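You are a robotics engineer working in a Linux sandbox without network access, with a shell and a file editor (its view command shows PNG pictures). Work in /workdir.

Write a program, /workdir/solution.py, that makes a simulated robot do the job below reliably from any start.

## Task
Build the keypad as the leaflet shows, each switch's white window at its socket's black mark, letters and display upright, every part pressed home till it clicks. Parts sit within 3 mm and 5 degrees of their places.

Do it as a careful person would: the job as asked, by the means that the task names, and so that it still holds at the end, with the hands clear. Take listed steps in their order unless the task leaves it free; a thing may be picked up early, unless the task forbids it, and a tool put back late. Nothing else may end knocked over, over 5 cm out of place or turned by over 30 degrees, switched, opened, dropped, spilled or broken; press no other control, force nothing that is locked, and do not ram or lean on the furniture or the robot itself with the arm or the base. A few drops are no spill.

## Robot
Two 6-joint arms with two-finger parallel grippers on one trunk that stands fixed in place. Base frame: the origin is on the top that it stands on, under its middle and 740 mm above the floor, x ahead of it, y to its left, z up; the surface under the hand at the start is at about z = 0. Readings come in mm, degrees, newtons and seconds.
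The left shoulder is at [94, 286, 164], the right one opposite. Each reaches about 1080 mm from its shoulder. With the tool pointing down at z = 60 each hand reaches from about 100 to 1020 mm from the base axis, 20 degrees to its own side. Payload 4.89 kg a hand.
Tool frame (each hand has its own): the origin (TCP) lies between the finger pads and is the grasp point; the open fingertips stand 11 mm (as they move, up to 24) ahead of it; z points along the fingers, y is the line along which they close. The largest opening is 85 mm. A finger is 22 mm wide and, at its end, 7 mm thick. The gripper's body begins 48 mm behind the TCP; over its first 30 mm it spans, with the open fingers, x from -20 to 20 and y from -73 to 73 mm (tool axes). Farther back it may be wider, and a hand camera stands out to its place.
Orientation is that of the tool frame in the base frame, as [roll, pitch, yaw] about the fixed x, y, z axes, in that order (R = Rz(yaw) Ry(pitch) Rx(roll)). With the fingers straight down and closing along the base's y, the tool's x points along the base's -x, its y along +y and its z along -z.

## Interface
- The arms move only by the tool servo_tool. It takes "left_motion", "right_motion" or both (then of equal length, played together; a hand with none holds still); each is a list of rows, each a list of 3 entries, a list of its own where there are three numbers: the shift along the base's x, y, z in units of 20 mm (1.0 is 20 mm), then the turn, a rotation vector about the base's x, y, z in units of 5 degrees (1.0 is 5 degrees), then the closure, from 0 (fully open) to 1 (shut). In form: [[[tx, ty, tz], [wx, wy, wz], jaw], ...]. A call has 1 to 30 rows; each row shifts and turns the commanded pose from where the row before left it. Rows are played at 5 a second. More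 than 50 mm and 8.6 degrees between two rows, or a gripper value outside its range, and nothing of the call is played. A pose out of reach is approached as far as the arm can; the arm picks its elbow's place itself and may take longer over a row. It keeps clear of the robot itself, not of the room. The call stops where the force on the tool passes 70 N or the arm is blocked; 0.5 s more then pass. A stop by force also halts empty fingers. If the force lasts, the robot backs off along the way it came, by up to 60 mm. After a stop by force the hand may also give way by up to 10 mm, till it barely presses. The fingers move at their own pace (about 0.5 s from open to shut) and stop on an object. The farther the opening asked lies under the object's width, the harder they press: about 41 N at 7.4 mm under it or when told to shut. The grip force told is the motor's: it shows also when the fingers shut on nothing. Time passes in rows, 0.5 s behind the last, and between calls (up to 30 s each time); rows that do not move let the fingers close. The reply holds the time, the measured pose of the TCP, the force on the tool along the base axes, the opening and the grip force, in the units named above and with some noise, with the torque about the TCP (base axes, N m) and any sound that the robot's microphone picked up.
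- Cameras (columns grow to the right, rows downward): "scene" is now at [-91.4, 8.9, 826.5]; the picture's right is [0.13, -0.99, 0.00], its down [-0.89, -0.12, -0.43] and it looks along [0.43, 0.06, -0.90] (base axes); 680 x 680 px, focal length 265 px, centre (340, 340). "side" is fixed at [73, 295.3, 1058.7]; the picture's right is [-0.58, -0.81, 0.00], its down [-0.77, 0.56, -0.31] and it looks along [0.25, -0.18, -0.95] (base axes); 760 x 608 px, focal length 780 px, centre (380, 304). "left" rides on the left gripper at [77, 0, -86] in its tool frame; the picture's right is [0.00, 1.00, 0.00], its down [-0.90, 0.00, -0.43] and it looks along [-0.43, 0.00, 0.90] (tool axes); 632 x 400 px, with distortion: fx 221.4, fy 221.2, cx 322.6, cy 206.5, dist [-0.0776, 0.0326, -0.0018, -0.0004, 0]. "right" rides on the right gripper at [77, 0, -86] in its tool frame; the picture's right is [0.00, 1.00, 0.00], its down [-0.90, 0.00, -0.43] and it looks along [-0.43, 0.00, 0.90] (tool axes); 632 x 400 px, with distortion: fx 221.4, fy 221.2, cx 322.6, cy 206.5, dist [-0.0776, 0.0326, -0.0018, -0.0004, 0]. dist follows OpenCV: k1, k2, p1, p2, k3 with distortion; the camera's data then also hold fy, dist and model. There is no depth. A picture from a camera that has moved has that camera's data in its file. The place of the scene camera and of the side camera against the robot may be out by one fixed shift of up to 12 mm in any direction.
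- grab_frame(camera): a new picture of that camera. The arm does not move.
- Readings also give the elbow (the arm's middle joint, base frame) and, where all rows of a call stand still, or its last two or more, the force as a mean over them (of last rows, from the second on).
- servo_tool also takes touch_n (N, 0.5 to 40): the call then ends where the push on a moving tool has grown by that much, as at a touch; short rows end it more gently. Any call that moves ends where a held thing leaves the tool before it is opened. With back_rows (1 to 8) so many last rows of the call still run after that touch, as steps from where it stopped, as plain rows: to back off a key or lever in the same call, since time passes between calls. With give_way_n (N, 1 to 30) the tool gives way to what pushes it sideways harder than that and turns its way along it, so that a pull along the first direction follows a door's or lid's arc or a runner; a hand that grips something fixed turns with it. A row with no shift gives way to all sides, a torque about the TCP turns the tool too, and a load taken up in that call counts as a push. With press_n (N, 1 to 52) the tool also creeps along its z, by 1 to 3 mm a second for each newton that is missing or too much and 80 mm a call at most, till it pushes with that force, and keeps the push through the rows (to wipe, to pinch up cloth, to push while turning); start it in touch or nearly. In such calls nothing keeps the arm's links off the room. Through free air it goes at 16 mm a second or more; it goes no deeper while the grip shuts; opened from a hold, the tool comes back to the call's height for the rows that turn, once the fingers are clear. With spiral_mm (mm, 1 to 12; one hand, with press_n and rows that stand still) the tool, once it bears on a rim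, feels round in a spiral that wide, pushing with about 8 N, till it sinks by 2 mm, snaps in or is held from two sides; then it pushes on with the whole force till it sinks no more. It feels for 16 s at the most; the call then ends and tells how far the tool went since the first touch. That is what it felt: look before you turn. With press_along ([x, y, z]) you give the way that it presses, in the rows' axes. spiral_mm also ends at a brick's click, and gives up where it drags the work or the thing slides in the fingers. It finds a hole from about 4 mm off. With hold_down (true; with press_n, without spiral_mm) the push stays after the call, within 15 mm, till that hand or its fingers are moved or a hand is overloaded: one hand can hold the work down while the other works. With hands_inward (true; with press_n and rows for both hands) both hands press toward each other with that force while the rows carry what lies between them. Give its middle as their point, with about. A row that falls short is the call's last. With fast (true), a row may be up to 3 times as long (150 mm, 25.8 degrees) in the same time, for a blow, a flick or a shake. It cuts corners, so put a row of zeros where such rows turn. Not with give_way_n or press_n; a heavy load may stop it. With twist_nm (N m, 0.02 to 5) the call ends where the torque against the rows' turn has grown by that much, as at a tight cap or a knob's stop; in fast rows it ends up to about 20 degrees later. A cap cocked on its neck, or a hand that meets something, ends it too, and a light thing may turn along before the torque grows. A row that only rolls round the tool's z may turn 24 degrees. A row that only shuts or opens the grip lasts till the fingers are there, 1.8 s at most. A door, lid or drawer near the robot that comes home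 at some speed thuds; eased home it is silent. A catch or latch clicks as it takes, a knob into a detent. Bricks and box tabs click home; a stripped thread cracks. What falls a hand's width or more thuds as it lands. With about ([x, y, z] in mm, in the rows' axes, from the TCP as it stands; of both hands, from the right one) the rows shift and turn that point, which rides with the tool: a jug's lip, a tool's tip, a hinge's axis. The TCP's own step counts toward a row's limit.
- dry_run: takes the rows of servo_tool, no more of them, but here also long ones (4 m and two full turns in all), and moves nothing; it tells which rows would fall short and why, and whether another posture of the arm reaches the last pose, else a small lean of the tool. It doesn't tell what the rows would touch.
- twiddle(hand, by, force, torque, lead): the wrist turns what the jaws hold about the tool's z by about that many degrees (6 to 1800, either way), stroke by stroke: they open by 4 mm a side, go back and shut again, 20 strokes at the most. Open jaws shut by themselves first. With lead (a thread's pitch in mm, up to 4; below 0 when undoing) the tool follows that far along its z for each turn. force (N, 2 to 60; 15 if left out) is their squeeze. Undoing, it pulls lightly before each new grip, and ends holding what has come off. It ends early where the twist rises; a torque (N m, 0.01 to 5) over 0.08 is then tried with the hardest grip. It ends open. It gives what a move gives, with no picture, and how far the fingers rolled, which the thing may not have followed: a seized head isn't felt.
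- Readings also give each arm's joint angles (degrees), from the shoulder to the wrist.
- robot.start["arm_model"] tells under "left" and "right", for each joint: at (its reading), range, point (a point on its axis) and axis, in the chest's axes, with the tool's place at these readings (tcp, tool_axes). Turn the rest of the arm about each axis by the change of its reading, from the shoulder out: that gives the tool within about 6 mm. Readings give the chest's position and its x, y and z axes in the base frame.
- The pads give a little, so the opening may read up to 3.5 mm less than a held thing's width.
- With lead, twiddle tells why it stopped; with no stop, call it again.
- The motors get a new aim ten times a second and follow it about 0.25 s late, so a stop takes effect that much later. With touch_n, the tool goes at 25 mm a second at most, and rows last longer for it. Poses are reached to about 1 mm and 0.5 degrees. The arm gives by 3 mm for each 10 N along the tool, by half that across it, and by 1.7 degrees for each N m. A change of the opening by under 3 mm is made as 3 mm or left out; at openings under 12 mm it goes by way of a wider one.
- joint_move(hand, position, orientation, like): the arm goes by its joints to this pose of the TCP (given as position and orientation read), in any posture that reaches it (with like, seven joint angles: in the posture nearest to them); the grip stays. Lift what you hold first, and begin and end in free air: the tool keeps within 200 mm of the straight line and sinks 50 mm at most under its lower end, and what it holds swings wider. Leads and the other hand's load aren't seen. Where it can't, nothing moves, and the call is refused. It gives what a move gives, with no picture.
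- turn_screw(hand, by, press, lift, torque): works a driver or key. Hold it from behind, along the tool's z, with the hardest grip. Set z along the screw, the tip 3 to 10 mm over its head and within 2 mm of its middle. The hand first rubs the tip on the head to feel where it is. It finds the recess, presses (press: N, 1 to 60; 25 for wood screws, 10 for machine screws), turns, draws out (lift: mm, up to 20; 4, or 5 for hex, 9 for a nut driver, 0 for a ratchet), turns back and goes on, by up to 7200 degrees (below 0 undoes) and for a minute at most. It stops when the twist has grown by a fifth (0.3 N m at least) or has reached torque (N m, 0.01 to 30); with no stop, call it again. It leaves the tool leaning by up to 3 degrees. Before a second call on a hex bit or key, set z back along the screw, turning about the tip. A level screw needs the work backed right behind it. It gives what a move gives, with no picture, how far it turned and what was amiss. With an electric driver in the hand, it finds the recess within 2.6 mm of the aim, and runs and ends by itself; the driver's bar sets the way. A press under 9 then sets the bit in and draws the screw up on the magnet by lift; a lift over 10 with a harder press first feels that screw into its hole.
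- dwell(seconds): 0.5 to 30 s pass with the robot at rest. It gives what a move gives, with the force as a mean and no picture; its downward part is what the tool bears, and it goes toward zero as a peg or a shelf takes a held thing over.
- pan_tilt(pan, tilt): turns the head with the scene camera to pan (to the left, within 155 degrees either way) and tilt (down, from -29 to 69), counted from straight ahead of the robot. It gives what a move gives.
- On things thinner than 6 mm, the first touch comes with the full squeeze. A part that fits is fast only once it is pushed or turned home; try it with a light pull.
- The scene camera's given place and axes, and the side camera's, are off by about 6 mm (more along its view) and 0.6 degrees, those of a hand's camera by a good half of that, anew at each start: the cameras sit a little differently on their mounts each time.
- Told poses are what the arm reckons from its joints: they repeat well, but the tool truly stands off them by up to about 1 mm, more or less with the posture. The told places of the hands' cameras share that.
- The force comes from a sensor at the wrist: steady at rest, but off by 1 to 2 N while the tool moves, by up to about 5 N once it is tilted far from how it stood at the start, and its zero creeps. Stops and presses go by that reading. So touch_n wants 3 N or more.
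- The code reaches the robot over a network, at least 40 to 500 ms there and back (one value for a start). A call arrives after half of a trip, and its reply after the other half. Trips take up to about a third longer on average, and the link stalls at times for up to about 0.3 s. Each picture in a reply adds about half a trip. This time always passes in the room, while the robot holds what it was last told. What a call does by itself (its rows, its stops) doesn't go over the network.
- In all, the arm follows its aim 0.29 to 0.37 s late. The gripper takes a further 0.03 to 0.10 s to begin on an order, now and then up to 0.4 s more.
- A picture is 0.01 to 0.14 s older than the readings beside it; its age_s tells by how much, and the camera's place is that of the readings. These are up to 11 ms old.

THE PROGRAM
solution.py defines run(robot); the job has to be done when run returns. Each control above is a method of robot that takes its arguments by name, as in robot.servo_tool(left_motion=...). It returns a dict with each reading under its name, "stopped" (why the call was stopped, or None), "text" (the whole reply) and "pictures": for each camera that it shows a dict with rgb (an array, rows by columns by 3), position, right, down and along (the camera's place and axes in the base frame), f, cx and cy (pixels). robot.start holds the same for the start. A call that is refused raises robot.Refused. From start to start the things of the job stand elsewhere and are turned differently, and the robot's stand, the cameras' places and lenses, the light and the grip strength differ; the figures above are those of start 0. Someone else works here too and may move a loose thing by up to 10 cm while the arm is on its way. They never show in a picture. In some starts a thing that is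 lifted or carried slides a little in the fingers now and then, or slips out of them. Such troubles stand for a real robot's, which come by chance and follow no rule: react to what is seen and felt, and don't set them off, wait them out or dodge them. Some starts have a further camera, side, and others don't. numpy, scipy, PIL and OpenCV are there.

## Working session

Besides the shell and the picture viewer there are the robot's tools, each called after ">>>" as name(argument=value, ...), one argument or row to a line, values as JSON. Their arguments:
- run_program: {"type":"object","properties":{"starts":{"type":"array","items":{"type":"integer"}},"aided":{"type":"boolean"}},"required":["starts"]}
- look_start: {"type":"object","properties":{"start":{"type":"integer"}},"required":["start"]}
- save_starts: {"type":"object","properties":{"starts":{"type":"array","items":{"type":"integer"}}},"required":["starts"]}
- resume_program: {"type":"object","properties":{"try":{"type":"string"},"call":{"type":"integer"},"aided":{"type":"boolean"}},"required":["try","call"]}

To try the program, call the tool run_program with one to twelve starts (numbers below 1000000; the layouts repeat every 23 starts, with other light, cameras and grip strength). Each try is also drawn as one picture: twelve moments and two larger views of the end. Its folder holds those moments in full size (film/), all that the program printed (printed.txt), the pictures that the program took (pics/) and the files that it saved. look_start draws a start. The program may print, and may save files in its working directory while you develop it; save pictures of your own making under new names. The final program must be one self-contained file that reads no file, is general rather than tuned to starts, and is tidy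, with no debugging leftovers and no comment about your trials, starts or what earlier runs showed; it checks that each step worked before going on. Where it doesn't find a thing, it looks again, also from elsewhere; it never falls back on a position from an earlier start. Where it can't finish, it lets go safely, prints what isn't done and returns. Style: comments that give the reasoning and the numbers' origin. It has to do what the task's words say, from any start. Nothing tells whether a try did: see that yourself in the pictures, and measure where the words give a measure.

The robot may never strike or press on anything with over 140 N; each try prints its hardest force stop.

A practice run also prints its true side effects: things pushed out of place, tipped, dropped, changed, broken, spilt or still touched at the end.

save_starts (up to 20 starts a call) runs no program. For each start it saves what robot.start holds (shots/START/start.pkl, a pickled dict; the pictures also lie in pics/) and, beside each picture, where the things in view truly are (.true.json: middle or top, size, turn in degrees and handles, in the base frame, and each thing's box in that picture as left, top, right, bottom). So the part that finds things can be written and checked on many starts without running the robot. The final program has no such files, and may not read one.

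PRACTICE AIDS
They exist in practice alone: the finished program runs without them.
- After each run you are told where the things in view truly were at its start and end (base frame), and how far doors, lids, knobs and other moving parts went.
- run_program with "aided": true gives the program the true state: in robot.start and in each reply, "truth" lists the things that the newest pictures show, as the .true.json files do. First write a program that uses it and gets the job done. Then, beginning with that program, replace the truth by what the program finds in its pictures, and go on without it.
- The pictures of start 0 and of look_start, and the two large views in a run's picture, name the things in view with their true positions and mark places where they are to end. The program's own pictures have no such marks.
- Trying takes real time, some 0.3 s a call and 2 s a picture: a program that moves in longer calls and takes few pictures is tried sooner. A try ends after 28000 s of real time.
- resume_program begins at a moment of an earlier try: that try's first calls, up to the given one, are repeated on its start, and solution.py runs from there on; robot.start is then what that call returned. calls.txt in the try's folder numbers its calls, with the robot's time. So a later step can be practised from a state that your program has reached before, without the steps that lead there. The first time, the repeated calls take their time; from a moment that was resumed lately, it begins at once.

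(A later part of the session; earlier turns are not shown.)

>>> run_program(
  starts=[133,134,135,136,137,128,125,116,124,119,126,127],
  aided=true,
)

```text
start 133: the program ran to its end; ended at 585 s after 296 calls; force stops 0; side effects: none; picture: runs/023_start133/film.png
truly, at the start (base frame, mm): keypad case middle [217.0, 100.0, 18.0], turned 84.0 degrees; key switch middle [370.0, 349.0, 15.0], turned -90.0 degrees; key switch middle [125.0, 296.0, 9.0], turned -10.0 degrees; key switch middle [370.0, 419.0, 15.0], turned -90.0 degrees; key switch middle [192.0, 291.0, 9.0], turned 91.0 degrees; key switch middle [259.0, 502.0, 9.0], turned 164.0 degrees; key switch middle [504.0, 312.0, 9.0], turned 54.0 degrees; key switch middle [313.0, 252.0, 9.0], turned -131.0 degrees; key switch middle [296.0, 524.0, 9.0], turned 79.0 degrees; score display middle [346.0, -141.0, 6.0], turned 40.0 degrees; tall keycap middle [140.0, -60.0, 6.0], turned -62.0 degrees; tall keycap middle [366.0, 9.0, 6.0], turned -31.0 degrees; tall keycap middle [399.0, -206.0, 6.0], turned -87.0 degrees; tall keycap middle [326.0, -54.0, 6.0], turned 50.0 degrees; tall keycap middle [494.0, -96.0, 6.0], turned 133.0 degrees; tall keycap middle [353.0, 62.0, 6.0], turned 139.0 degrees
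truly, at the end (base frame, mm): keypad case middle [177.0, 137.0, 18.0], turned 85.0 degrees; key switch middle [371.0, 349.0, 15.0], turned -90.0 degrees; key switch middle [125.0, 296.0, 9.0], turned -10.0 degrees; key switch middle [370.0, 419.0, 15.0], turned -90.0 degrees; key switch middle [192.0, 291.0, 9.0], turned 91.0 degrees; key switch middle [259.0, 502.0, 9.0], turned 164.0 degrees; key switch middle [504.0, 312.0, 9.0], turned 54.0 degrees; key switch middle [313.0, 252.0, 9.0], turned -131.0 degrees; key switch middle [296.0, 524.0, 9.0], turned 79.0 degrees; score display middle [346.0, -141.0, 6.0], turned 40.0 degrees; tall keycap middle [140.0, -60.0, 6.0], turned -62.0 degrees; tall keycap middle [366.0, 9.0, 6.0], turned -31.0 degrees; tall keycap middle [399.0, -206.0, 6.0], turned -87.0 degrees; tall keycap middle [326.0, -54.0, 6.0], turned 50.0 degrees; tall keycap middle [494.0, -96.0, 6.0], turned 133.0 degrees; tall keycap middle [353.0, 62.0, 6.0], turned 139.0 degrees
the red switch: something is in the fingers' way
the red switch: a finger met something
the red switch: the fingers have no room round it
the red switch: the fingers have no room round it
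the red switch: the fingers have no room round it
the red switch: the fingers have no room round it
the red switch: the fingers have no room round it
the red switch: the fingers have no room round it
the red switch: the fingers have no room round it
the red switch: the fingers have no room round it
the red switch: the fingers have no room round it
the red switch: the fingers have no room round it
the red switch: the fingers have no room round it
the red switch: the fingers have no room round it
the red switch: the fingers have no room round it
the red switch: the fingers have no room round it
Stopped: the red switch could not be fitted.
Not fitted: the red switch, the yellow switch, the green switch, the blue switch, the purple switch, the orange switch, the teal switch, the pink switch, the display, the blue cap, the white cap, the pink cap, the yellow cap, the green cap, the red cap, the orange cap, the purple cap, the left knob, the right knob.

start 134: the program ran to its end; ended at 2049 s after 1181 calls; force stops 0; side effects: none; picture: runs/023_start134/film.png
truly, at the start (base frame, mm): keypad case middle [248.0, -68.0, 18.0], turned 180.0 degrees; key switch middle [510.0, 40.0, 9.0], turned 138.0 degrees; key switch middle [330.0, 186.0, 9.0], turned 81.0 degrees; key switch middle [485.0, 143.0, 9.0], turned 151.0 degrees; key switch middle [269.0, 23.0, 9.0], turned -155.0 degrees; key switch middle [233.0, 146.0, 9.0], turned -48.0 degrees; key switch middle [406.0, -4.0, 9.0], turned 40.0 degrees; key switch middle [186.0, 20.0, 9.0], turned -162.0 degrees; key switch middle [378.0, 188.0, 15.0], turned -90.0 degrees; score display middle [341.0, -210.0, 6.0], turned 143.0 degrees; tall keycap middle [341.0, -263.0, 6.0], turned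 -33.0 degrees; tall keycap middle [533.0, -467.0, 6.0], turned 145.0 degrees; tall keycap middle [337.0, -392.0, 6.0], turned -163.0 degrees; tall keycap middle [116.0, -144.0, 6.0], turned 154.0 degrees; tall keycap middle [271.0, -322.0, 6.0], turned -42.0 degrees; tall keycap middle [201.0, -266.0, 6.0], turned 94.0 degrees
truly, at the end (base frame, mm): keypad case middle [247.0, -68.0, 18.0], turned 180.0 degrees; key switch middle [329.0, -50.0, 23.0], turned 180.0 degrees; key switch middle [310.0, -50.0, 23.0], turned 179.0 degrees; key switch middle [291.0, -50.0, 23.0], turned 179.0 degrees; key switch middle [271.0, -49.0, 23.0], turned 179.0 degrees; key switch middle [223.0, -49.0, 23.0], turned 180.0 degrees; key switch middle [204.0, -49.0, 23.0], turned 180.0 degrees; key switch middle [185.0, -49.0, 23.0], turned 180.0 degrees; key switch middle [166.0, -49.0, 23.0], turned 179.0 degrees; score display middle [247.0, -92.0, 28.0], turned 180.0 degrees; tall keycap middle [329.0, -50.0, 34.0], turned 180.0 degrees; tall keycap middle [310.0, -50.0, 34.0], turned 179.0 degrees; tall keycap middle [291.0, -50.0, 34.0], turned 180.0 degrees; tall keycap middle [271.0, -49.0, 34.0], turned 180.0 degrees; tall keycap middle [223.0, -49.0, 34.0], turned 179.0 degrees; tall keycap middle [204.0, -49.0, 34.0], turned 180.0 degrees
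the red switch: the right arm did not get there (stopped in row 5 (right hand): the held thing left the tool; the commanded pose is now the measured one)
the yellow switch: something is in the fingers' way
the yellow switch: a finger met something
the pink switch: it slipped out of the fingers
The keypad is built; every part clicked home.

start 135: the program ran to its end; ended at 1745 s after 1068 calls; force stops 0; side effects: none; picture: runs/023_start135/film.png
truly, at the start (base frame, mm): keypad case middle [338.0, 50.0, 18.0], turned -90.0 degrees; key switch middle [395.0, 200.0, 9.0], turned -165.0 degrees; key switch middle [298.0, 338.0, 15.0], turned -90.0 degrees; key switch middle [343.0, 335.0, 9.0], turned -48.0 degrees; key switch middle [219.0, 121.0, 9.0], turned 124.0 degrees; key switch middle [182.0, 338.0, 9.0], turned -51.0 degrees; key switch middle [378.0, 268.0, 15.0], turned -90.0 degrees; key switch middle [212.0, 245.0, 9.0], turned 154.0 degrees; key switch middle [430.0, 224.0, 9.0], turned 79.0 degrees; score display middle [399.0, -220.0, 6.0], turned 32.0 degrees; tall keycap middle [240.0, 20.0, 6.0], turned 22.0 degrees; tall keycap middle [536.0, -188.0, 6.0], turned 77.0 degrees; tall keycap middle [116.0, -272.0, 6.0], turned 154.0 degrees; tall keycap middle [131.0, -101.0, 6.0], turned -39.0 degrees; tall keycap middle [442.0, -37.0, 6.0], turned 133.0 degrees; tall keycap middle [456.0, 29.0, 6.0], turned 91.0 degrees
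truly, at the end (base frame, mm): keypad case middle [338.0, 50.0, 18.0], turned -90.0 degrees; key switch middle [319.0, 131.0, 23.0], turned -90.0 degrees; key switch middle [319.0, 112.0, 23.0], turned -90.0 degrees; key switch middle [319.0, 93.0, 23.0], turned -90.0 degrees; key switch middle [319.0, 74.0, 23.0], turned -90.0 degrees; key switch middle [319.0, 26.0, 23.0], turned -90.0 degrees; key switch middle [319.0, 7.0, 23.0], turned -90.0 degrees; key switch middle [319.0, -12.0, 23.0], turned -90.0 degrees; key switch middle [318.0, -31.0, 23.0], turned -90.0 degrees; score display middle [362.0, 50.0, 28.0], turned -90.0 degrees; tall keycap middle [319.0, 131.0, 34.0], turned -90.0 degrees; tall keycap middle [319.0, 112.0, 34.0], turned -91.0 degrees; tall keycap middle [319.0, 93.0, 34.0], turned -90.0 degrees; tall keycap middle [319.0, 74.0, 34.0], turned -90.0 degrees; tall keycap middle [319.0, 26.0, 34.0], turned -90.0 degrees; tall keycap middle [319.0, 7.0, 34.0], turned -90.0 degrees
The keypad is built; every part clicked home.

start 136: the program ran to its end; ended at 1664 s after 1050 calls; force stops 0; side effects: none; picture: runs/023_start136/film.png
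truly, at the start (base frame, mm): keypad case middle [281.0, -117.0, 18.0], turned 2.0 degrees; key switch middle [384.0, 91.0, 15.0], turned -88.0 degrees; key switch middle [170.0, 44.0, 15.0], turned -59.0 degrees; key switch middle [434.0, 131.0, 9.0], turned 113.0 degrees; key switch middle [320.0, 72.0, 9.0], turned -155.0 degrees; key switch middle [280.0, 112.0, 9.0], turned 170.0 degrees; key switch middle [385.0, 56.0, 15.0], turned -88.0 degrees; key switch middle [158.0, 161.0, 9.0], turned 134.0 degrees; key switch middle [369.0, 261.0, 9.0], turned -178.0 degrees; score display middle [445.0, -492.0, 6.0], turned -112.0 degrees; tall keycap middle [229.0, -595.0, 6.0], turned 151.0 degrees; tall keycap middle [271.0, -320.0, 6.0], turned -163.0 degrees; tall keycap middle [441.0, -420.0, 6.0], turned -139.0 degrees; tall keycap middle [353.0, -362.0, 6.0], turned 177.0 degrees; tall keycap middle [369.0, -251.0, 6.0], turned -74.0 degrees; tall keycap middle [389.0, -25.0, 6.0], turned 78.0 degrees
truly, at the end (base frame, mm): keypad case middle [280.0, -117.0, 18.0], turned 2.0 degrees; key switch middle [200.0, -139.0, 23.0], turned 2.0 degrees; key switch middle [219.0, -138.0, 23.0], turned 2.0 degrees; key switch middle [238.0, -138.0, 23.0], turned 2.0 degrees; key switch middle [257.0, -137.0, 23.0], turned 2.0 degrees; key switch middle [305.0, -136.0, 23.0], turned 2.0 degrees; key switch middle [324.0, -135.0, 23.0], turned 2.0 degrees; key switch middle [343.0, -134.0, 23.0], turned 2.0 degrees; key switch middle [362.0, -134.0, 23.0], turned 2.0 degrees; score display middle [279.0, -93.0, 28.0], turned 2.0 degrees; tall keycap middle [200.0, -139.0, 34.0], turned 2.0 degrees; tall keycap middle [219.0, -138.0, 34.0], turned 2.0 degrees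; tall keycap middle [238.0, -138.0, 34.0], turned 2.0 degrees; tall keycap middle [257.0, -137.0, 34.0], turned 2.0 degrees; tall keycap middle [305.0, -136.0, 34.0], turned 2.0 degrees; tall keycap middle [324.0, -135.0, 34.0], turned 2.0 degrees
the left knob: it is no longer where it was
The keypad is built; every part clicked home.

start 137: the program ran to its end; ended at 2029 s after 1239 calls; force stops 0; side effects: none; picture: runs/023_start137/film.png
truly, at the start (base frame, mm): keypad case middle [354.0, -30.0, 18.0], turned -90.0 degrees; key switch middle [257.0, 84.0, 9.0], turned -131.0 degrees; key switch middle [226.0, 255.0, 9.0], turned 2.0 degrees; key switch middle [354.0, 218.0, 9.0], turned -163.0 degrees; key switch middle [298.0, 167.0, 15.0], turned -90.0 degrees; key switch middle [433.0, 139.0, 15.0], turned -78.0 degrees; key switch middle [219.0, 118.0, 9.0], turned -63.0 degrees; key switch middle [193.0, 232.0, 9.0], turned 27.0 degrees; score display middle [252.0, -173.0, 6.0], turned 95.0 degrees; tall keycap middle [483.0, -212.0, 6.0], turned -36.0 degrees; tall keycap middle [96.0, -313.0, 6.0], turned 77.0 degrees; tall keycap middle [481.0, -68.0, 6.0], turned -54.0 degrees; tall keycap middle [154.0, -298.0, 6.0], turned -76.0 degrees; tall keycap middle [356.0, -400.0, 6.0], turned -178.0 degrees; tall keycap middle [433.0, -462.0, 6.0], turned -64.0 degrees; tall keycap middle [173.0, -196.0, 6.0], turned 32.0 degrees
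truly, at the end (base frame, mm): keypad case middle [354.0, -30.0, 18.0], turned -90.0 degrees; key switch middle [334.0, 51.0, 23.0], turned -90.0 degrees; key switch middle [334.0, 32.0, 23.0], turned -90.0 degrees; key switch middle [335.0, -6.0, 23.0], turned -90.0 degrees; key switch middle [335.0, -54.0, 23.0], turned -90.0 degrees; key switch middle [335.0, -73.0, 23.0], turned -90.0 degrees; key switch middle [335.0, -92.0, 23.0], turned -90.0 degrees; key switch middle [335.0, -111.0, 23.0], turned -90.0 degrees; score display middle [378.0, -30.0, 28.0], turned -90.0 degrees; tall keycap middle [334.0, 51.0, 34.0], turned -89.0 degrees; tall keycap middle [334.0, 32.0, 34.0], turned -90.0 degrees; tall keycap middle [335.0, 13.0, 34.0], turned -90.0 degrees; tall keycap middle [335.0, -6.0, 34.0], turned -90.0 degrees; tall keycap middle [335.0, -54.0, 34.0], turned -90.0 degrees; tall keycap middle [335.0, -73.0, 34.0], turned -89.0 degrees; tall keycap middle [335.0, -92.0, 34.0], turned -90.0 degrees
the teal switch: the left arm did not get there (stopped in row 10 (left hand): the held thing left the tool; the commanded pose is now the measured one)
The keypad is built; every part clicked home.

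start 128: the program ran to its end; ended at 1630 s after 1034 calls; force stops 0; side effects: none; picture: runs/023_start128/film.png
truly, at the start (base frame, mm): keypad case middle [362.0, 49.0, 18.0], turned -96.0 degrees; key switch middle [442.0, 324.0, 15.0], turned -98.0 degrees; key switch middle [368.0, 256.0, 9.0], turned 83.0 degrees; key switch middle [440.0, 451.0, 8.0], turned -172.0 degrees; key switch middle [235.0, 355.0, 9.0], turned -167.0 degrees; key switch middle [261.0, 500.0, 9.0], turned 124.0 degrees; key switch middle [238.0, 160.0, 9.0], turned 130.0 degrees; key switch middle [179.0, 159.0, 9.0], turned 137.0 degrees; key switch middle [250.0, 260.0, 9.0], turned 31.0 degrees; score display middle [447.0, -120.0, 6.0], turned -113.0 degrees; tall keycap middle [441.0, -198.0, 6.0], turned -11.0 degrees; tall keycap middle [344.0, -146.0, 6.0], turned 15.0 degrees; tall keycap middle [189.0, 8.0, 6.0], turned -18.0 degrees; tall keycap middle [222.0, -202.0, 6.0], turned -160.0 degrees; tall keycap middle [167.0, -64.0, 6.0], turned 2.0 degrees; tall keycap middle [405.0, -382.0, 6.0], turned 44.0 degrees
truly, at the end (base frame, mm): keypad case middle [361.0, 49.0, 18.0], turned -96.0 degrees; key switch middle [352.0, 132.0, 23.0], turned -97.0 degrees; key switch middle [349.0, 113.0, 23.0], turned -96.0 degrees; key switch middle [347.0, 94.0, 23.0], turned -97.0 degrees; key switch middle [345.0, 75.0, 23.0], turned -97.0 degrees; key switch middle [340.0, 27.0, 23.0], turned -97.0 degrees; key switch middle [338.0, 8.0, 23.0], turned -97.0 degrees; key switch middle [335.0, -11.0, 23.0], turned -97.0 degrees; key switch middle [333.0, -30.0, 23.0], turned -96.0 degrees; score display middle [385.0, 46.0, 28.0], turned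 -97.0 degrees; tall keycap middle [352.0, 132.0, 34.0], turned -97.0 degrees; tall keycap middle [349.0, 113.0, 34.0], turned -97.0 degrees; tall keycap middle [347.0, 94.0, 34.0], turned -97.0 degrees; tall keycap middle [345.0, 75.0, 34.0], turned -97.0 degrees; tall keycap middle [340.0, 27.0, 34.0], turned -97.0 degrees; tall keycap middle [338.0, 8.0, 34.0], turned -97.0 degrees
The keypad is built; every part clicked home.

start 125: the program ran to its end; ended at 1880 s after 1053 calls; force stops 0; side effects: none; picture: runs/023_start125/film.png
truly, at the start (base frame, mm): keypad case middle [141.0, 21.0, 18.0], turned 93.0 degrees; key switch middle [311.0, 125.0, 9.0], turned -13.0 degrees; key switch middle [228.0, 280.0, 15.0], turned -107.0 degrees; key switch middle [358.0, 348.0, 8.0], turned -154.0 degrees; key switch middle [334.0, 34.0, 9.0], turned -59.0 degrees; key switch middle [238.0, 314.0, 15.0], turned -107.0 degrees; key switch middle [495.0, 212.0, 9.0], turned 115.0 degrees; key switch middle [218.0, 247.0, 15.0], turned -107.0 degrees; key switch middle [392.0, 286.0, 9.0], turned 17.0 degrees; score display middle [511.0, -366.0, 6.0], turned 114.0 degrees; tall keycap middle [387.0, -195.0, 6.0], turned -56.0 degrees; tall keycap middle [336.0, -236.0, 6.0], turned 161.0 degrees; tall keycap middle [531.0, -298.0, 6.0], turned 15.0 degrees; tall keycap middle [447.0, 33.0, 6.0], turned 39.0 degrees; tall keycap middle [370.0, -138.0, 6.0], turned -85.0 degrees; tall keycap middle [424.0, -128.0, 6.0], turned -139.0 degrees
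truly, at the end (base frame, mm): keypad case middle [140.0, 21.0, 18.0], turned 93.0 degrees; key switch middle [163.0, -59.0, 23.0], turned 93.0 degrees; key switch middle [162.0, -40.0, 23.0], turned 93.0 degrees; key switch middle [162.0, -21.0, 23.0], turned 93.0 degrees; key switch middle [161.0, -2.0, 23.0], turned 93.0 degrees; key switch middle [158.0, 46.0, 23.0], turned 93.0 degrees; key switch middle [157.0, 65.0, 23.0], turned 93.0 degrees; key switch middle [156.0, 84.0, 23.0], turned 93.0 degrees; key switch middle [155.0, 103.0, 23.0], turned 93.0 degrees; score display middle [116.0, 20.0, 28.0], turned 93.0 degrees; tall keycap middle [163.0, -59.0, 34.0], turned 92.0 degrees; tall keycap middle [162.0, -40.0, 34.0], turned 93.0 degrees; tall keycap middle [162.0, -21.0, 34.0], turned 93.0 degrees; tall keycap middle [161.0, -2.0, 34.0], turned 93.0 degrees; tall keycap middle [158.0, 46.0, 34.0], turned 93.0 degrees; tall keycap middle [157.0, 65.0, 34.0], turned 92.0 degrees
The keypad is built; every part clicked home.

start 116: the program ran to its end; ended at 2424 s after 1442 calls; force stops 3, the hardest at 82 N; side effects: none; picture: runs/023_start116/film.png
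truly, at the start (base frame, mm): keypad case middle [345.0, 14.0, 18.0], turned 93.0 degrees; key switch middle [348.0, 219.0, 9.0], turned 39.0 degrees; key switch middle [178.0, 390.0, 9.0], turned 155.0 degrees; key switch middle [433.0, 413.0, 9.0], turned -160.0 degrees; key switch middle [268.0, 207.0, 9.0], turned -49.0 degrees; key switch middle [199.0, 300.0, 9.0], turned 103.0 degrees; key switch middle [415.0, 219.0, 9.0], turned 149.0 degrees; key switch middle [196.0, 227.0, 9.0], turned 102.0 degrees; key switch middle [366.0, 410.0, 8.0], turned -66.0 degrees; score display middle [440.0, -9.0, 6.0], turned 70.0 degrees; tall keycap middle [309.0, -285.0, 6.0], turned -165.0 degrees; tall keycap middle [287.0, -229.0, 6.0], turned -147.0 degrees; tall keycap middle [359.0, -264.0, 6.0], turned 67.0 degrees; tall keycap middle [258.0, -6.0, 6.0], turned 111.0 degrees; tall keycap middle [466.0, -103.0, 6.0], turned 91.0 degrees; tall keycap middle [400.0, -370.0, 6.0], turned 6.0 degrees
truly, at the end (base frame, mm): keypad case middle [346.0, 15.0, 18.0], turned 92.0 degrees; key switch middle [368.0, -65.0, 23.0], turned 92.0 degrees; key switch middle [367.0, -46.0, 23.0], turned 92.0 degrees; key switch middle [367.0, -27.0, 23.0], turned 92.0 degrees; key switch middle [366.0, -8.0, 23.0], turned 92.0 degrees; key switch middle [364.0, 40.0, 23.0], turned 93.0 degrees; key switch middle [363.0, 59.0, 23.0], turned 92.0 degrees; key switch middle [362.0, 78.0, 23.0], turned 93.0 degrees; key switch middle [361.0, 97.0, 23.0], turned 92.0 degrees; score display middle [322.0, 14.0, 28.0], turned 92.0 degrees; tall keycap middle [368.0, -65.0, 34.0], turned 93.0 degrees; tall keycap middle [367.0, -46.0, 34.0], turned 93.0 degrees; tall keycap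 middle [367.0, -27.0, 34.0], turned 93.0 degrees; tall keycap middle [366.0, -8.0, 34.0], turned 93.0 degrees; tall keycap middle [364.0, 40.0, 34.0], turned 93.0 degrees; tall keycap middle [363.0, 59.0, 34.0], turned 93.0 degrees
the blue switch: the left arm did not get there (stopped in row 15 (left hand): the held thing left the tool; the commanded pose is now the measured one)
the blue switch: the fingers did not close on it squarely
the blue switch: the fingers did not close on it squarely
the blue switch: the fingers did not close on it squarely
the blue switch: the fingers have no room round it
the pink switch: the right arm did not get there (stopped in row 8 (right hand): the held thing left the tool; the commanded pose is now the measured one)
The keypad is built; every part clicked home.

start 124: the program ran to its end; ended at 2176 s after 1177 calls; force stops 0; side effects: none; picture: runs/023_start124/film.png
truly, at the start (base frame, mm): keypad case middle [297.0, 94.0, 18.0], turned -58.0 degrees; key switch middle [502.0, 288.0, 9.0], turned -124.0 degrees; key switch middle [206.0, 335.0, 15.0], turned -77.0 degrees; key switch middle [440.0, 392.0, 9.0], turned 136.0 degrees; key switch middle [222.0, 267.0, 15.0], turned -77.0 degrees; key switch middle [275.0, 454.0, 9.0], turned 91.0 degrees; key switch middle [388.0, 252.0, 9.0], turned 132.0 degrees; key switch middle [154.0, 336.0, 8.0], turned 163.0 degrees; key switch middle [435.0, 480.0, 9.0], turned -38.0 degrees; score display middle [566.0, -244.0, 6.0], turned -43.0 degrees; tall keycap middle [368.0, -311.0, 6.0], turned 66.0 degrees; tall keycap middle [448.0, 14.0, 6.0], turned -122.0 degrees; tall keycap middle [163.0, -219.0, 6.0], turned 130.0 degrees; tall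 keycap middle [252.0, -83.0, 6.0], turned 161.0 degrees; tall keycap middle [404.0, -121.0, 6.0], turned -130.0 degrees; tall keycap middle [216.0, -236.0, 6.0], turned -86.0 degrees
truly, at the end (base frame, mm): keypad case middle [297.0, 95.0, 18.0], turned -58.0 degrees; key switch middle [237.0, 153.0, 23.0], turned -58.0 degrees; key switch middle [248.0, 137.0, 23.0], turned -58.0 degrees; key switch middle [258.0, 121.0, 23.0], turned -57.0 degrees; key switch middle [268.0, 105.0, 23.0], turned -58.0 degrees; key switch middle [293.0, 64.0, 23.0], turned -58.0 degrees; key switch middle [303.0, 48.0, 23.0], turned -58.0 degrees; key switch middle [314.0, 32.0, 23.0], turned -58.0 degrees; key switch middle [324.0, 16.0, 23.0], turned -58.0 degrees; score display middle [317.0, 108.0, 28.0], turned -58.0 degrees; tall keycap middle [237.0, 153.0, 34.0], turned -58.0 degrees; tall keycap middle [248.0, 137.0, 34.0], turned -58.0 degrees; tall keycap middle [258.0, 121.0, 34.0], turned -58.0 degrees; tall keycap middle [268.0, 105.0, 34.0], turned -58.0 degrees; tall keycap middle [293.0, 64.0, 34.0], turned -58.0 degrees; tall keycap middle [303.0, 48.0, 34.0], turned -58.0 degrees
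The keypad is built; every part clicked home.

start 119: the program ran to its end; ended at 2143 s after 1337 calls; force stops 0; side effects: none; picture: runs/023_start119/film.png
truly, at the start (base frame, mm): keypad case middle [284.0, 169.0, 18.0], turned 10.0 degrees; key switch middle [377.0, 333.0, 9.0], turned -167.0 degrees; key switch middle [248.0, 388.0, 15.0], turned -90.0 degrees; key switch middle [289.0, 478.0, 9.0], turned 142.0 degrees; key switch middle [396.0, 264.0, 9.0], turned -6.0 degrees; key switch middle [201.0, 328.0, 9.0], turned 63.0 degrees; key switch middle [393.0, 369.0, 9.0], turned -142.0 degrees; key switch middle [184.0, 365.0, 9.0], turned -173.0 degrees; key switch middle [409.0, 431.0, 9.0], turned 48.0 degrees; score display middle [236.0, -216.0, 6.0], turned -6.0 degrees; tall keycap middle [390.0, -267.0, 6.0], turned 21.0 degrees; tall keycap middle [213.0, 12.0, 6.0], turned 175.0 degrees; tall keycap middle [79.0, 28.0, 6.0], turned 132.0 degrees; tall keycap middle [265.0, 34.0, 6.0], turned -68.0 degrees; tall keycap middle [427.0, -102.0, 6.0], turned 63.0 degrees; tall keycap middle [242.0, -58.0, 6.0], turned 79.0 degrees
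truly, at the end (base frame, mm): keypad case middle [284.0, 169.0, 18.0], turned 10.0 degrees; key switch middle [207.0, 136.0, 23.0], turned 10.0 degrees; key switch middle [226.0, 140.0, 23.0], turned 10.0 degrees; key switch middle [244.0, 143.0, 23.0], turned 10.0 degrees; key switch middle [263.0, 146.0, 23.0], turned 10.0 degrees; key switch middle [311.0, 154.0, 23.0], turned 10.0 degrees; key switch middle [329.0, 157.0, 23.0], turned 10.0 degrees; key switch middle [348.0, 161.0, 23.0], turned 10.0 degrees; key switch middle [367.0, 164.0, 23.0], turned 10.0 degrees; score display middle [280.0, 192.0, 28.0], turned 10.0 degrees; tall keycap middle [207.0, 136.0, 34.0], turned 10.0 degrees; tall keycap middle [226.0, 140.0, 34.0], turned 10.0 degrees; tall keycap middle [244.0, 143.0, 34.0], turned 10.0 degrees; tall keycap middle [263.0, 146.0, 34.0], turned 10.0 degrees; tall keycap middle [311.0, 154.0, 34.0], turned 9.0 degrees; tall keycap middle [329.0, 157.0, 34.0], turned 9.0 degrees
the green switch: the right arm did not get there (stopped in row 8 (right hand): the held thing left the tool; the commanded pose is now the measured one)
the pink cap: it is no longer where it was
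The keypad is built; every part clicked home.

start 126: the program ran to its end; ended at 1887 s after 1098 calls; force stops 0; side effects: none; picture: runs/023_start126/film.png
truly, at the start (base frame, mm): keypad case middle [273.0, -14.0, 18.0], turned -167.0 degrees; key switch middle [496.0, 30.0, 9.0], turned 64.0 degrees; key switch middle [228.0, 347.0, 9.0], turned 1.0 degrees; key switch middle [515.0, 244.0, 9.0], turned -126.0 degrees; key switch middle [169.0, 105.0, 15.0], turned -114.0 degrees; key switch middle [328.0, 355.0, 9.0], turned 17.0 degrees; key switch middle [388.0, 180.0, 9.0], turned -49.0 degrees; key switch middle [183.0, 137.0, 15.0], turned -114.0 degrees; key switch middle [327.0, 209.0, 15.0], turned -84.0 degrees; score display middle [365.0, -341.0, 6.0], turned -40.0 degrees; tall keycap middle [419.0, -391.0, 6.0], turned -118.0 degrees; tall keycap middle [309.0, -128.0, 6.0], turned 134.0 degrees; tall keycap middle [441.0, -210.0, 6.0], turned -88.0 degrees; tall keycap middle [150.0, -364.0, 6.0], turned 42.0 degrees; tall keycap middle [374.0, -240.0, 6.0], turned -159.0 degrees; tall keycap middle [424.0, -323.0, 6.0], turned 94.0 degrees
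truly, at the end (base frame, mm): keypad case middle [273.0, -14.0, 18.0], turned -167.0 degrees; key switch middle [348.0, 23.0, 23.0], turned -167.0 degrees; key switch middle [329.0, 18.0, 23.0], turned -167.0 degrees; key switch middle [311.0, 14.0, 23.0], turned -167.0 degrees; key switch middle [292.0, 10.0, 23.0], turned -167.0 degrees; key switch middle [245.0, -1.0, 23.0], turned -167.0 degrees; key switch middle [227.0, -6.0, 23.0], turned -167.0 degrees; key switch middle [208.0, -10.0, 23.0], turned -167.0 degrees; key switch middle [190.0, -14.0, 23.0], turned -167.0 degrees; score display middle [279.0, -38.0, 28.0], turned -167.0 degrees; tall keycap middle [348.0, 23.0, 34.0], turned -167.0 degrees; tall keycap middle [329.0, 18.0, 34.0], turned -167.0 degrees; tall keycap middle [311.0, 14.0, 34.0], turned -167.0 degrees; tall keycap middle [292.0, 10.0, 34.0], turned -167.0 degrees; tall keycap middle [245.0, -1.0, 34.0], turned -167.0 degrees; tall keycap middle [227.0, -6.0, 34.0], turned -167.0 degrees
The keypad is built; every part clicked home.

start 127: the program ran to its end; ended at 2582 s after 1498 calls; force stops 0; side effects: none; picture: runs/023_start127/film.png
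truly, at the start (base frame, mm): keypad case middle [218.0, -100.0, 18.0], turned 101.0 degrees; key switch middle [309.0, 75.0, 9.0], turned 77.0 degrees; key switch middle [101.0, 264.0, 9.0], turned -156.0 degrees; key switch middle [358.0, 342.0, 9.0], turned 25.0 degrees; key switch middle [137.0, 113.0, 9.0], turned 47.0 degrees; key switch middle [57.0, 200.0, 9.0], turned 39.0 degrees; key switch middle [328.0, 186.0, 9.0], turned -22.0 degrees; key switch middle [214.0, 98.0, 9.0], turned -52.0 degrees; key switch middle [278.0, 238.0, 15.0], turned -90.0 degrees; score display middle [359.0, -293.0, 6.0], turned -71.0 degrees; tall keycap middle [343.0, -137.0, 6.0], turned -6.0 degrees; tall keycap middle [33.0, -269.0, 6.0], turned -150.0 degrees; tall keycap middle [76.0, -274.0, 6.0], turned 101.0 degrees; tall keycap middle [123.0, -242.0, 6.0], turned -112.0 degrees; tall keycap middle [184.0, -492.0, 6.0], turned 48.0 degrees; tall keycap middle [169.0, -260.0, 6.0], turned 19.0 degrees
truly, at the end (base frame, mm): keypad case middle [222.0, -110.0, 18.0], turned 100.0 degrees; key switch middle [256.0, -187.0, 23.0], turned 100.0 degrees; key switch middle [252.0, -168.0, 23.0], turned 100.0 degrees; key switch middle [249.0, -149.0, 23.0], turned 100.0 degrees; key switch middle [245.0, -130.0, 23.0], turned 100.0 degrees; key switch middle [237.0, -83.0, 23.0], turned 100.0 degrees; key switch middle [234.0, -64.0, 23.0], turned 100.0 degrees; key switch middle [230.0, -46.0, 23.0], turned 100.0 degrees; key switch middle [227.0, -27.0, 23.0], turned 100.0 degrees; score display middle [199.0, -114.0, 28.0], turned 100.0 degrees; tall keycap middle [256.0, -187.0, 34.0], turned 100.0 degrees; tall keycap middle [403.0, -271.0, 6.0], turned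 172.0 degrees; tall keycap middle [76.0, -274.0, 6.0], turned 101.0 degrees; tall keycap middle [123.0, -242.0, 6.0], turned -112.0 degrees; tall keycap middle [184.0, -492.0, 6.0], turned 48.0 degrees; tall keycap middle [169.0, -260.0, 6.0], turned 19.0 degrees
the white cap: it did not click
the white cap: it does not go into its place
the white cap: it does not go into its place
the white cap: it does not go into its place
the white cap: it does not go into its place
the white cap: it does not go into its place
the white cap: it does not go into its place
the white cap: the right arm did not get there (stopped in row 10 (right hand): the held thing left the tool; the commanded pose is now the measured one)
the white cap: the fingers have no room round it
the white cap: the fingers have no room round it
the white cap: the fingers have no room round it
the white cap: the fingers have no room round it
the white cap: the fingers have no room round it
the white cap: the fingers have no room round it
the white cap: the fingers have no room round it
the white cap: the fingers have no room round it
Stopped: the white cap could not be fitted.
Not fitted: the white cap, the pink cap, the yellow cap, the green cap, the red cap, the orange cap, the purple cap, the left knob, the right knob.
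```

```bash
cd /workdir/dev; python sumlog.py 023 | cut -c1-200 | awk '!seen[$0]++'; grep -h "  floor" ../runs/023*/log.txt | awk '{print $2}' | sort -n | tr '\n' ' '
```

```text
## 023_start116 real 2399.4 cpu 311.34 dry 2 tries 20210000000111100000111111111281 pics 250
    staged 1 tips 1
    blue switch (5p,0t) stop: (left hand): the held thing left the tool | SB the left arm did not get there (stopped in row 15 (l
    blue switch (8p,0t) T149 | T105 | T74 | stage>0.0 | gone black [299.8 238.    9. ] | SB the fingers did not close on it squarely
    blue switch (3p,0t) T89 | stage>77.0 | stop: (right hand): limit at 70 N  | SB the fingers did not close on it squarely
    blue switch (5p,0t) T79 | T95 | T94 | stage>32.0 | stop: (right hand): limit at 82 N  | SB the fingers did not close on it squarely
    blue switch (4p,0t) T151 | T151 | T92 | SB the fingers have no room round it
    blue switch (9p,0t) T65 | T138 | T143 | T144 | stage>101.0 | stop: (right hand): limit at 70 N 
    blue switch (6p,0t) T88 | stage>0.0
    purple switch (7p,1t) gone white [ 87.9 332.6   9. ]
    pink switch (8p,0t) gone pink [366.3 410.4   9. ] | T97 | stage>77.0
    pink switch (6p,0t) T76 | stage>32.0
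    pink switch (5p,0t) T29 | width 13.9 | stop: (right hand): the held thing left the tool | SB the right arm did not get there (stopped in row 8 (r
    pink switch (16p,0t) T102 | T104 | T101 | stage>101.81
    pink switch (6p,0t) T93 | stage>32.0
    pink switch (7p,1t) T32
    white cap (7p,1t) stop: (right hand): the held thing left the tool
    red cap (7p,1t) stop: (right hand): the held thing left the tool
    left knob (7p,8t) 
## 023_start119 real 2137.63 cpu 227.29 dry 0 tries 10100000110120112110011111221 pics 225
    staged 5 tips 1
    green switch (5p,0t) stop: (right hand): the held thing left the tool | SB the right arm did not get there (stopped in row 8 (r
    green switch (8p,0t) T77 | stage>77.28
    green switch (6p,0t) T96 | stage>32.0
    green switch (6p,0t) T30 | stage>0.0
    white cap (9p,1t) gone white [ 89.5 271.3   9. ]
    pink cap (3p,0t) stage>0.0 | SB it is no longer where it was
    left knob (7p,2t) gone white [  85.2 -310.6    9. ]
## 023_start124 real 2117.11 cpu 193.86 dry 7 tries 011120130011111121101122 pics 199
    staged 2 tips 2
    red switch (8p,0t) gone red [502.6 288.    9. ] | T77 | stage>0.0
    teal switch (8p,0t) T77 | T76 | T76 | stage>76.16 | gone black [381.8 288.9   9. ]
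    teal switch (6p,0t) T75 | stage>0.0
    pink cap (7p,1t) stop: (left hand): the held thing left the tool
    green cap (7p,1t) stop: (right hand): the held thing left the tool
## 023_start125 real 1821.6 cpu 165.29 dry 0 tries 11001110111111011111121 pics 187
    yellow switch (7p,1t) gone white [194.5 299.    9. ]
    green switch (6p,0t) T32 | stage>32.56
    green switch (6p,0t) T31 | stage>0.0
    pink cap (6p,0t) stage>0.0 | stop: (right hand): the held thing left the tool
    right knob (7p,1t) gone white [316.5   5.6   9. ] | gone white [315.8  33.5   9. ]
## 023_start126 real 1866.89 cpu 170.82 dry 6 tries 120221112111101111121 pics 183
    staged 0 tips 3
    green switch (10p,0t) gone green [513.9 244.1   9. ] | T104 | T75 | T76 | stage>0.0 | gone orange [389.5 182.5   9. ]
    white cap (7p,1t) after 0.75
    yellow cap (6p,0t) stage>0.0 | stop: None ["right hand out of reach, approached as far as the arm can | stop: None ["right hand out of reach, approached as far as the arm can
## 023_start127 real 2492.27 cpu 228.43 dry 0 tries 101112112210299999900000000 pics 194
    staged 2 tips 0
    start (29p,0t) no route left [ 86. 687. 157.  35.  86.   5.] [ 94. 214. 186.  15.  91 | no route left [ 86. 687. 157.  35.  86.   5.] [ 83. 188. 186.  15.  89 | no route left [ 86. 687. 157.  35. 
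    green switch (7p,1t) gone pink [277.1 241.7   9. ]
    white cap (9p,2t) T23 | tips F | SB it did not click
    white cap (7p,12t) SB it does not go into its place
    white cap (6p,12t) SB it does not go into its place | stop: (right hand): the held thing left the tool | SB2 the right arm did not get there (stopped in row 10 
    white cap (12p,0t) not at home 0.35 | gone white [ -13.2 -342.4    9. ] | T179 | SB the fingers have no room round it
    white cap (3p,0t) T177 | SB the fingers have no room round it
    white cap (3p,0t) T178 | SB the fingers have no room round it
    white cap (3p,0t) T176 | SB the fingers have no room round it
    white cap (3p,0t) T179 | SB the fingers have no room round it
    white cap (3p,0t) T175 | SB the fingers have no room round it
    white cap (3p,0t) T175 | SB the fingers have no room round it | STOPPED the white cap could not be fitted
## 023_start128 real 1647.91 cpu 155.7 dry 1 tries 1200110111411111111121 pics 181
    green switch (6p,0t) T99 | stage>32.0
    green switch (6p,0t) T32 | stage>0.0
    white cap (7p,1t) after 0.76
## 023_start133 real 684.15 cpu 148.0 dry 0 tries 0000000000000000 pics 71
    staged 0 tips 0
    start (31p,0t) gone orange [502.8 315.3   9. ]
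    red switch (9p,0t) gone white [340.5 387.4   9. ] | stage>0.0 | SB something is in the fingers' way
    red switch (3p,0t) stage>0.0 | SB a finger met something
    red switch (2p,0t) SB the fingers have no room round it
    red switch (2p,0t) gone tray [295.8 365.3   7. ] | SB the fingers have no room round it
    red switch (2p,0t) SB the fingers have no room round it | STOPPED the red switch could not be fitted
## 023_start134 real 1985.67 cpu 189.58 dry 0 tries 001000111111200122111111112 pics 208
    staged 1 tips 0
    red switch (5p,0t) stop: (right hand): the held thing left the tool | SB the right arm did not get there (stopped in row 5 (r
    red switch (10p,0t) T103 | stage>32.0
    red switch (7p,1t) T32
    yellow switch (3p,0t) T10 | stage>0.0 | SB something is in the fingers' way
    yellow switch (3p,0t) stage>0.0 | SB a finger met something
    purple switch (7p,1t) gone white [412.2 204.7   9. ]
    pink switch (7p,2t) gone pink [367. 183.   9.] | stop: (left hand): the held thing left the tool | SB it slipped out of the fingers
    pink switch (6p,0t) T20 | stage>20.15 | gone white [328.8 211.7   9. ]
    pink switch (6p,0t) T32 | stage>0.0
## 023_start135 real 1722.19 cpu 159.3 dry 2 tries 1101101112211011111112 pics 185
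    staged 2 tips 1
    orange switch (10p,1t) gone orange [374.6 270.4   9. ] | gone orange [389.  261.8   9. ]
    white cap (7p,1t) after 0.73
    left knob (8p,1t) gone white [  45.4 -329.6    9. ] | gone white [ 107.6 -270.     9. ] | tips T
## 023_start136 real 1684.56 cpu 168.6 dry 5 tries 211111112111121110012 pics 175
    staged 1 tips 2
    start (29p,0t) no route right [-10. 648. 229.  13.  83.  29.] [  3. 403. 206.   5.  8 | no route right [-10. 648. 229.  13.  83.  29.] [  6. 415. 206.   5.  9 | no route right [-10. 648. 229.  13.
    pink switch (7p,1t) gone white [417.6 155.9   9. ]
    white cap (7p,1t) after 0.79
    left knob (3p,0t) SB it is no longer where it was
## 023_start137 real 2006.76 cpu 209.95 dry 8 tries 11101011000011110111111121 pics 218
    staged 3 tips 3
    green switch (7p,1t) gone blue [303.1 173.4   9. ]
    blue switch (7p,1t) gone blue [297.9 169.3   9. ]
    teal switch (5p,0t) stop: (left hand): the held thing left the tool | SB the left arm did not get there (stopped in row 10 (l
    teal switch (8p,0t) not at home 0.0 | T120 | stage>77.0
    teal switch (8p,0t) T99 | T99 | T99 | stage>32.0
    teal switch (6p,0t) T30 | stage>0.0
-1.06 -1.0 -0.79 -0.7 -0.64 -0.62 -0.55 -0.5 -0.45 -0.42 -0.4 -0.4 -0.39 -0.37 -0.32 -0.32 -0.29 -0.29 -0.29 -0.28 -0.27 -0.26 -0.21 -0.2 -0.18 -0.17 -0.16 -0.15 -0.14 -0.09 -0.07 -0.07 -0.07 -0.05 -0.03 -0.02 -0.02 0.0 0.0 0.01 0.02 0.03 0.03 0.04 0.06 0.07 0.08 0.09 0.1 0.11 0.12 0.13 0.15 0.15 0.18 0.22 0.23 0.24 0.25 0.31 0.31 0.34 0.45 0.49 0.52 0.63 0.64 0.67 0.7 0.74 0.76 0.8 0.88 2.99 7.36 7.45 7.46 7.48 7.74 7.79 7.81 7.82 7.84 7.85 7.91 7.93 8.04 8.09 8.11 8.27 9.07 
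```

```bash
cd /workdir/dev; grep -v "  pic " ../runs/023_start133/log.txt | cut -c1-170 | head -42
```

```text
head [ -70. -710.  795.  855.] [544.  24.] [216.3  98.7] 85.0 0.88
  find case 0.8
   case 0.87 0.49 4.63 -0.39 share 0.99
left calibrated [176.7 115.7  22.3] 85.9 0.64 [-2.8  3.7  5. ] [ 0.   0.5 -0.4]
   gone orange [502.8 315.3   9. ]
  find case 0.89
   case 0.33 -0.47 -2.85 0.45 share 1.0
right calibrated [177.1 137.2  22.3] 85.58 0.99 [ 2.8 -1.1 -3.2] [ 0.2 -0.1 -0.2]
leaflet (array([-3., 12.,  0.]), array([0., 0., 0.])) 0.24
== the red switch t 214.8
   gone white [340.5 387.4   9. ]
  seen red switch [371.1 348.    2.8] yaw -88.52 tilt 2.19 un 0.03 lead 2.55 size 17.78
  grasp left [ 23. 399.  29.  26. 134. 125.] width 15.6 rest 0.0
  pre [-0.3  2.8  0. ] [0.  0.  2.1] un 0.05
SETBACK something is in the fingers' way
== the red switch t 291.5
  seen red switch [371.2 348.4   2.4] yaw -89.18 tilt 1.37 un 0.03 lead 2.87 size 17.79
  grasp left [ 23. 397.  28.  25. 135. -56.] width 15.6 rest 0.0
  pre [-0.2  2.5  0. ] [0.  0.  0.3] un 0.03
SETBACK a finger met something
== the red switch t 324.8
  seen red switch [371.3 348.7   3.1] yaw -89.14 tilt 0.44 un 0.03 lead 2.77 size 17.68
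SETBACK the fingers have no room round it
== the red switch t 346.5
  seen red switch [371.4 348.6   3. ] yaw -88.94 tilt 0.15 un 0.03 lead 3.12 size 17.6
SETBACK the fingers have no room round it
== the red switch t 363.8
   gone tray [295.8 365.3   7. ]
  seen red switch [371.2 348.7   2.8] yaw -89.01 tilt 0.46 un 0.03 lead 3.19 size 17.55
SETBACK the fingers have no room round it
== the red switch t 380.8
  seen red switch [371.1 348.7   2.8] yaw -88.8 tilt 0.69 un 0.03 lead 3.38 size 17.5
SETBACK the fingers have no room round it
== the red switch t 399.9
  seen red switch [371.4 348.8   3.1] yaw -89.06 tilt 0.39 un 0.05 lead 1.64 size 17.46
SETBACK the fingers have no room round it
== the red switch t 418.5
  seen red switch [371.2 348.9   2.8] yaw -89.3 tilt 0.62 un 0.03 lead 2.59 size 17.43
SETBACK the fingers have no room round it
== the red switch t 438.4
  seen red switch [371.3 348.7   2.9] yaw -88.92 tilt 0.34 un 0.04 lead 2.34 size 17.4
SETBACK the fingers have no room round it
```

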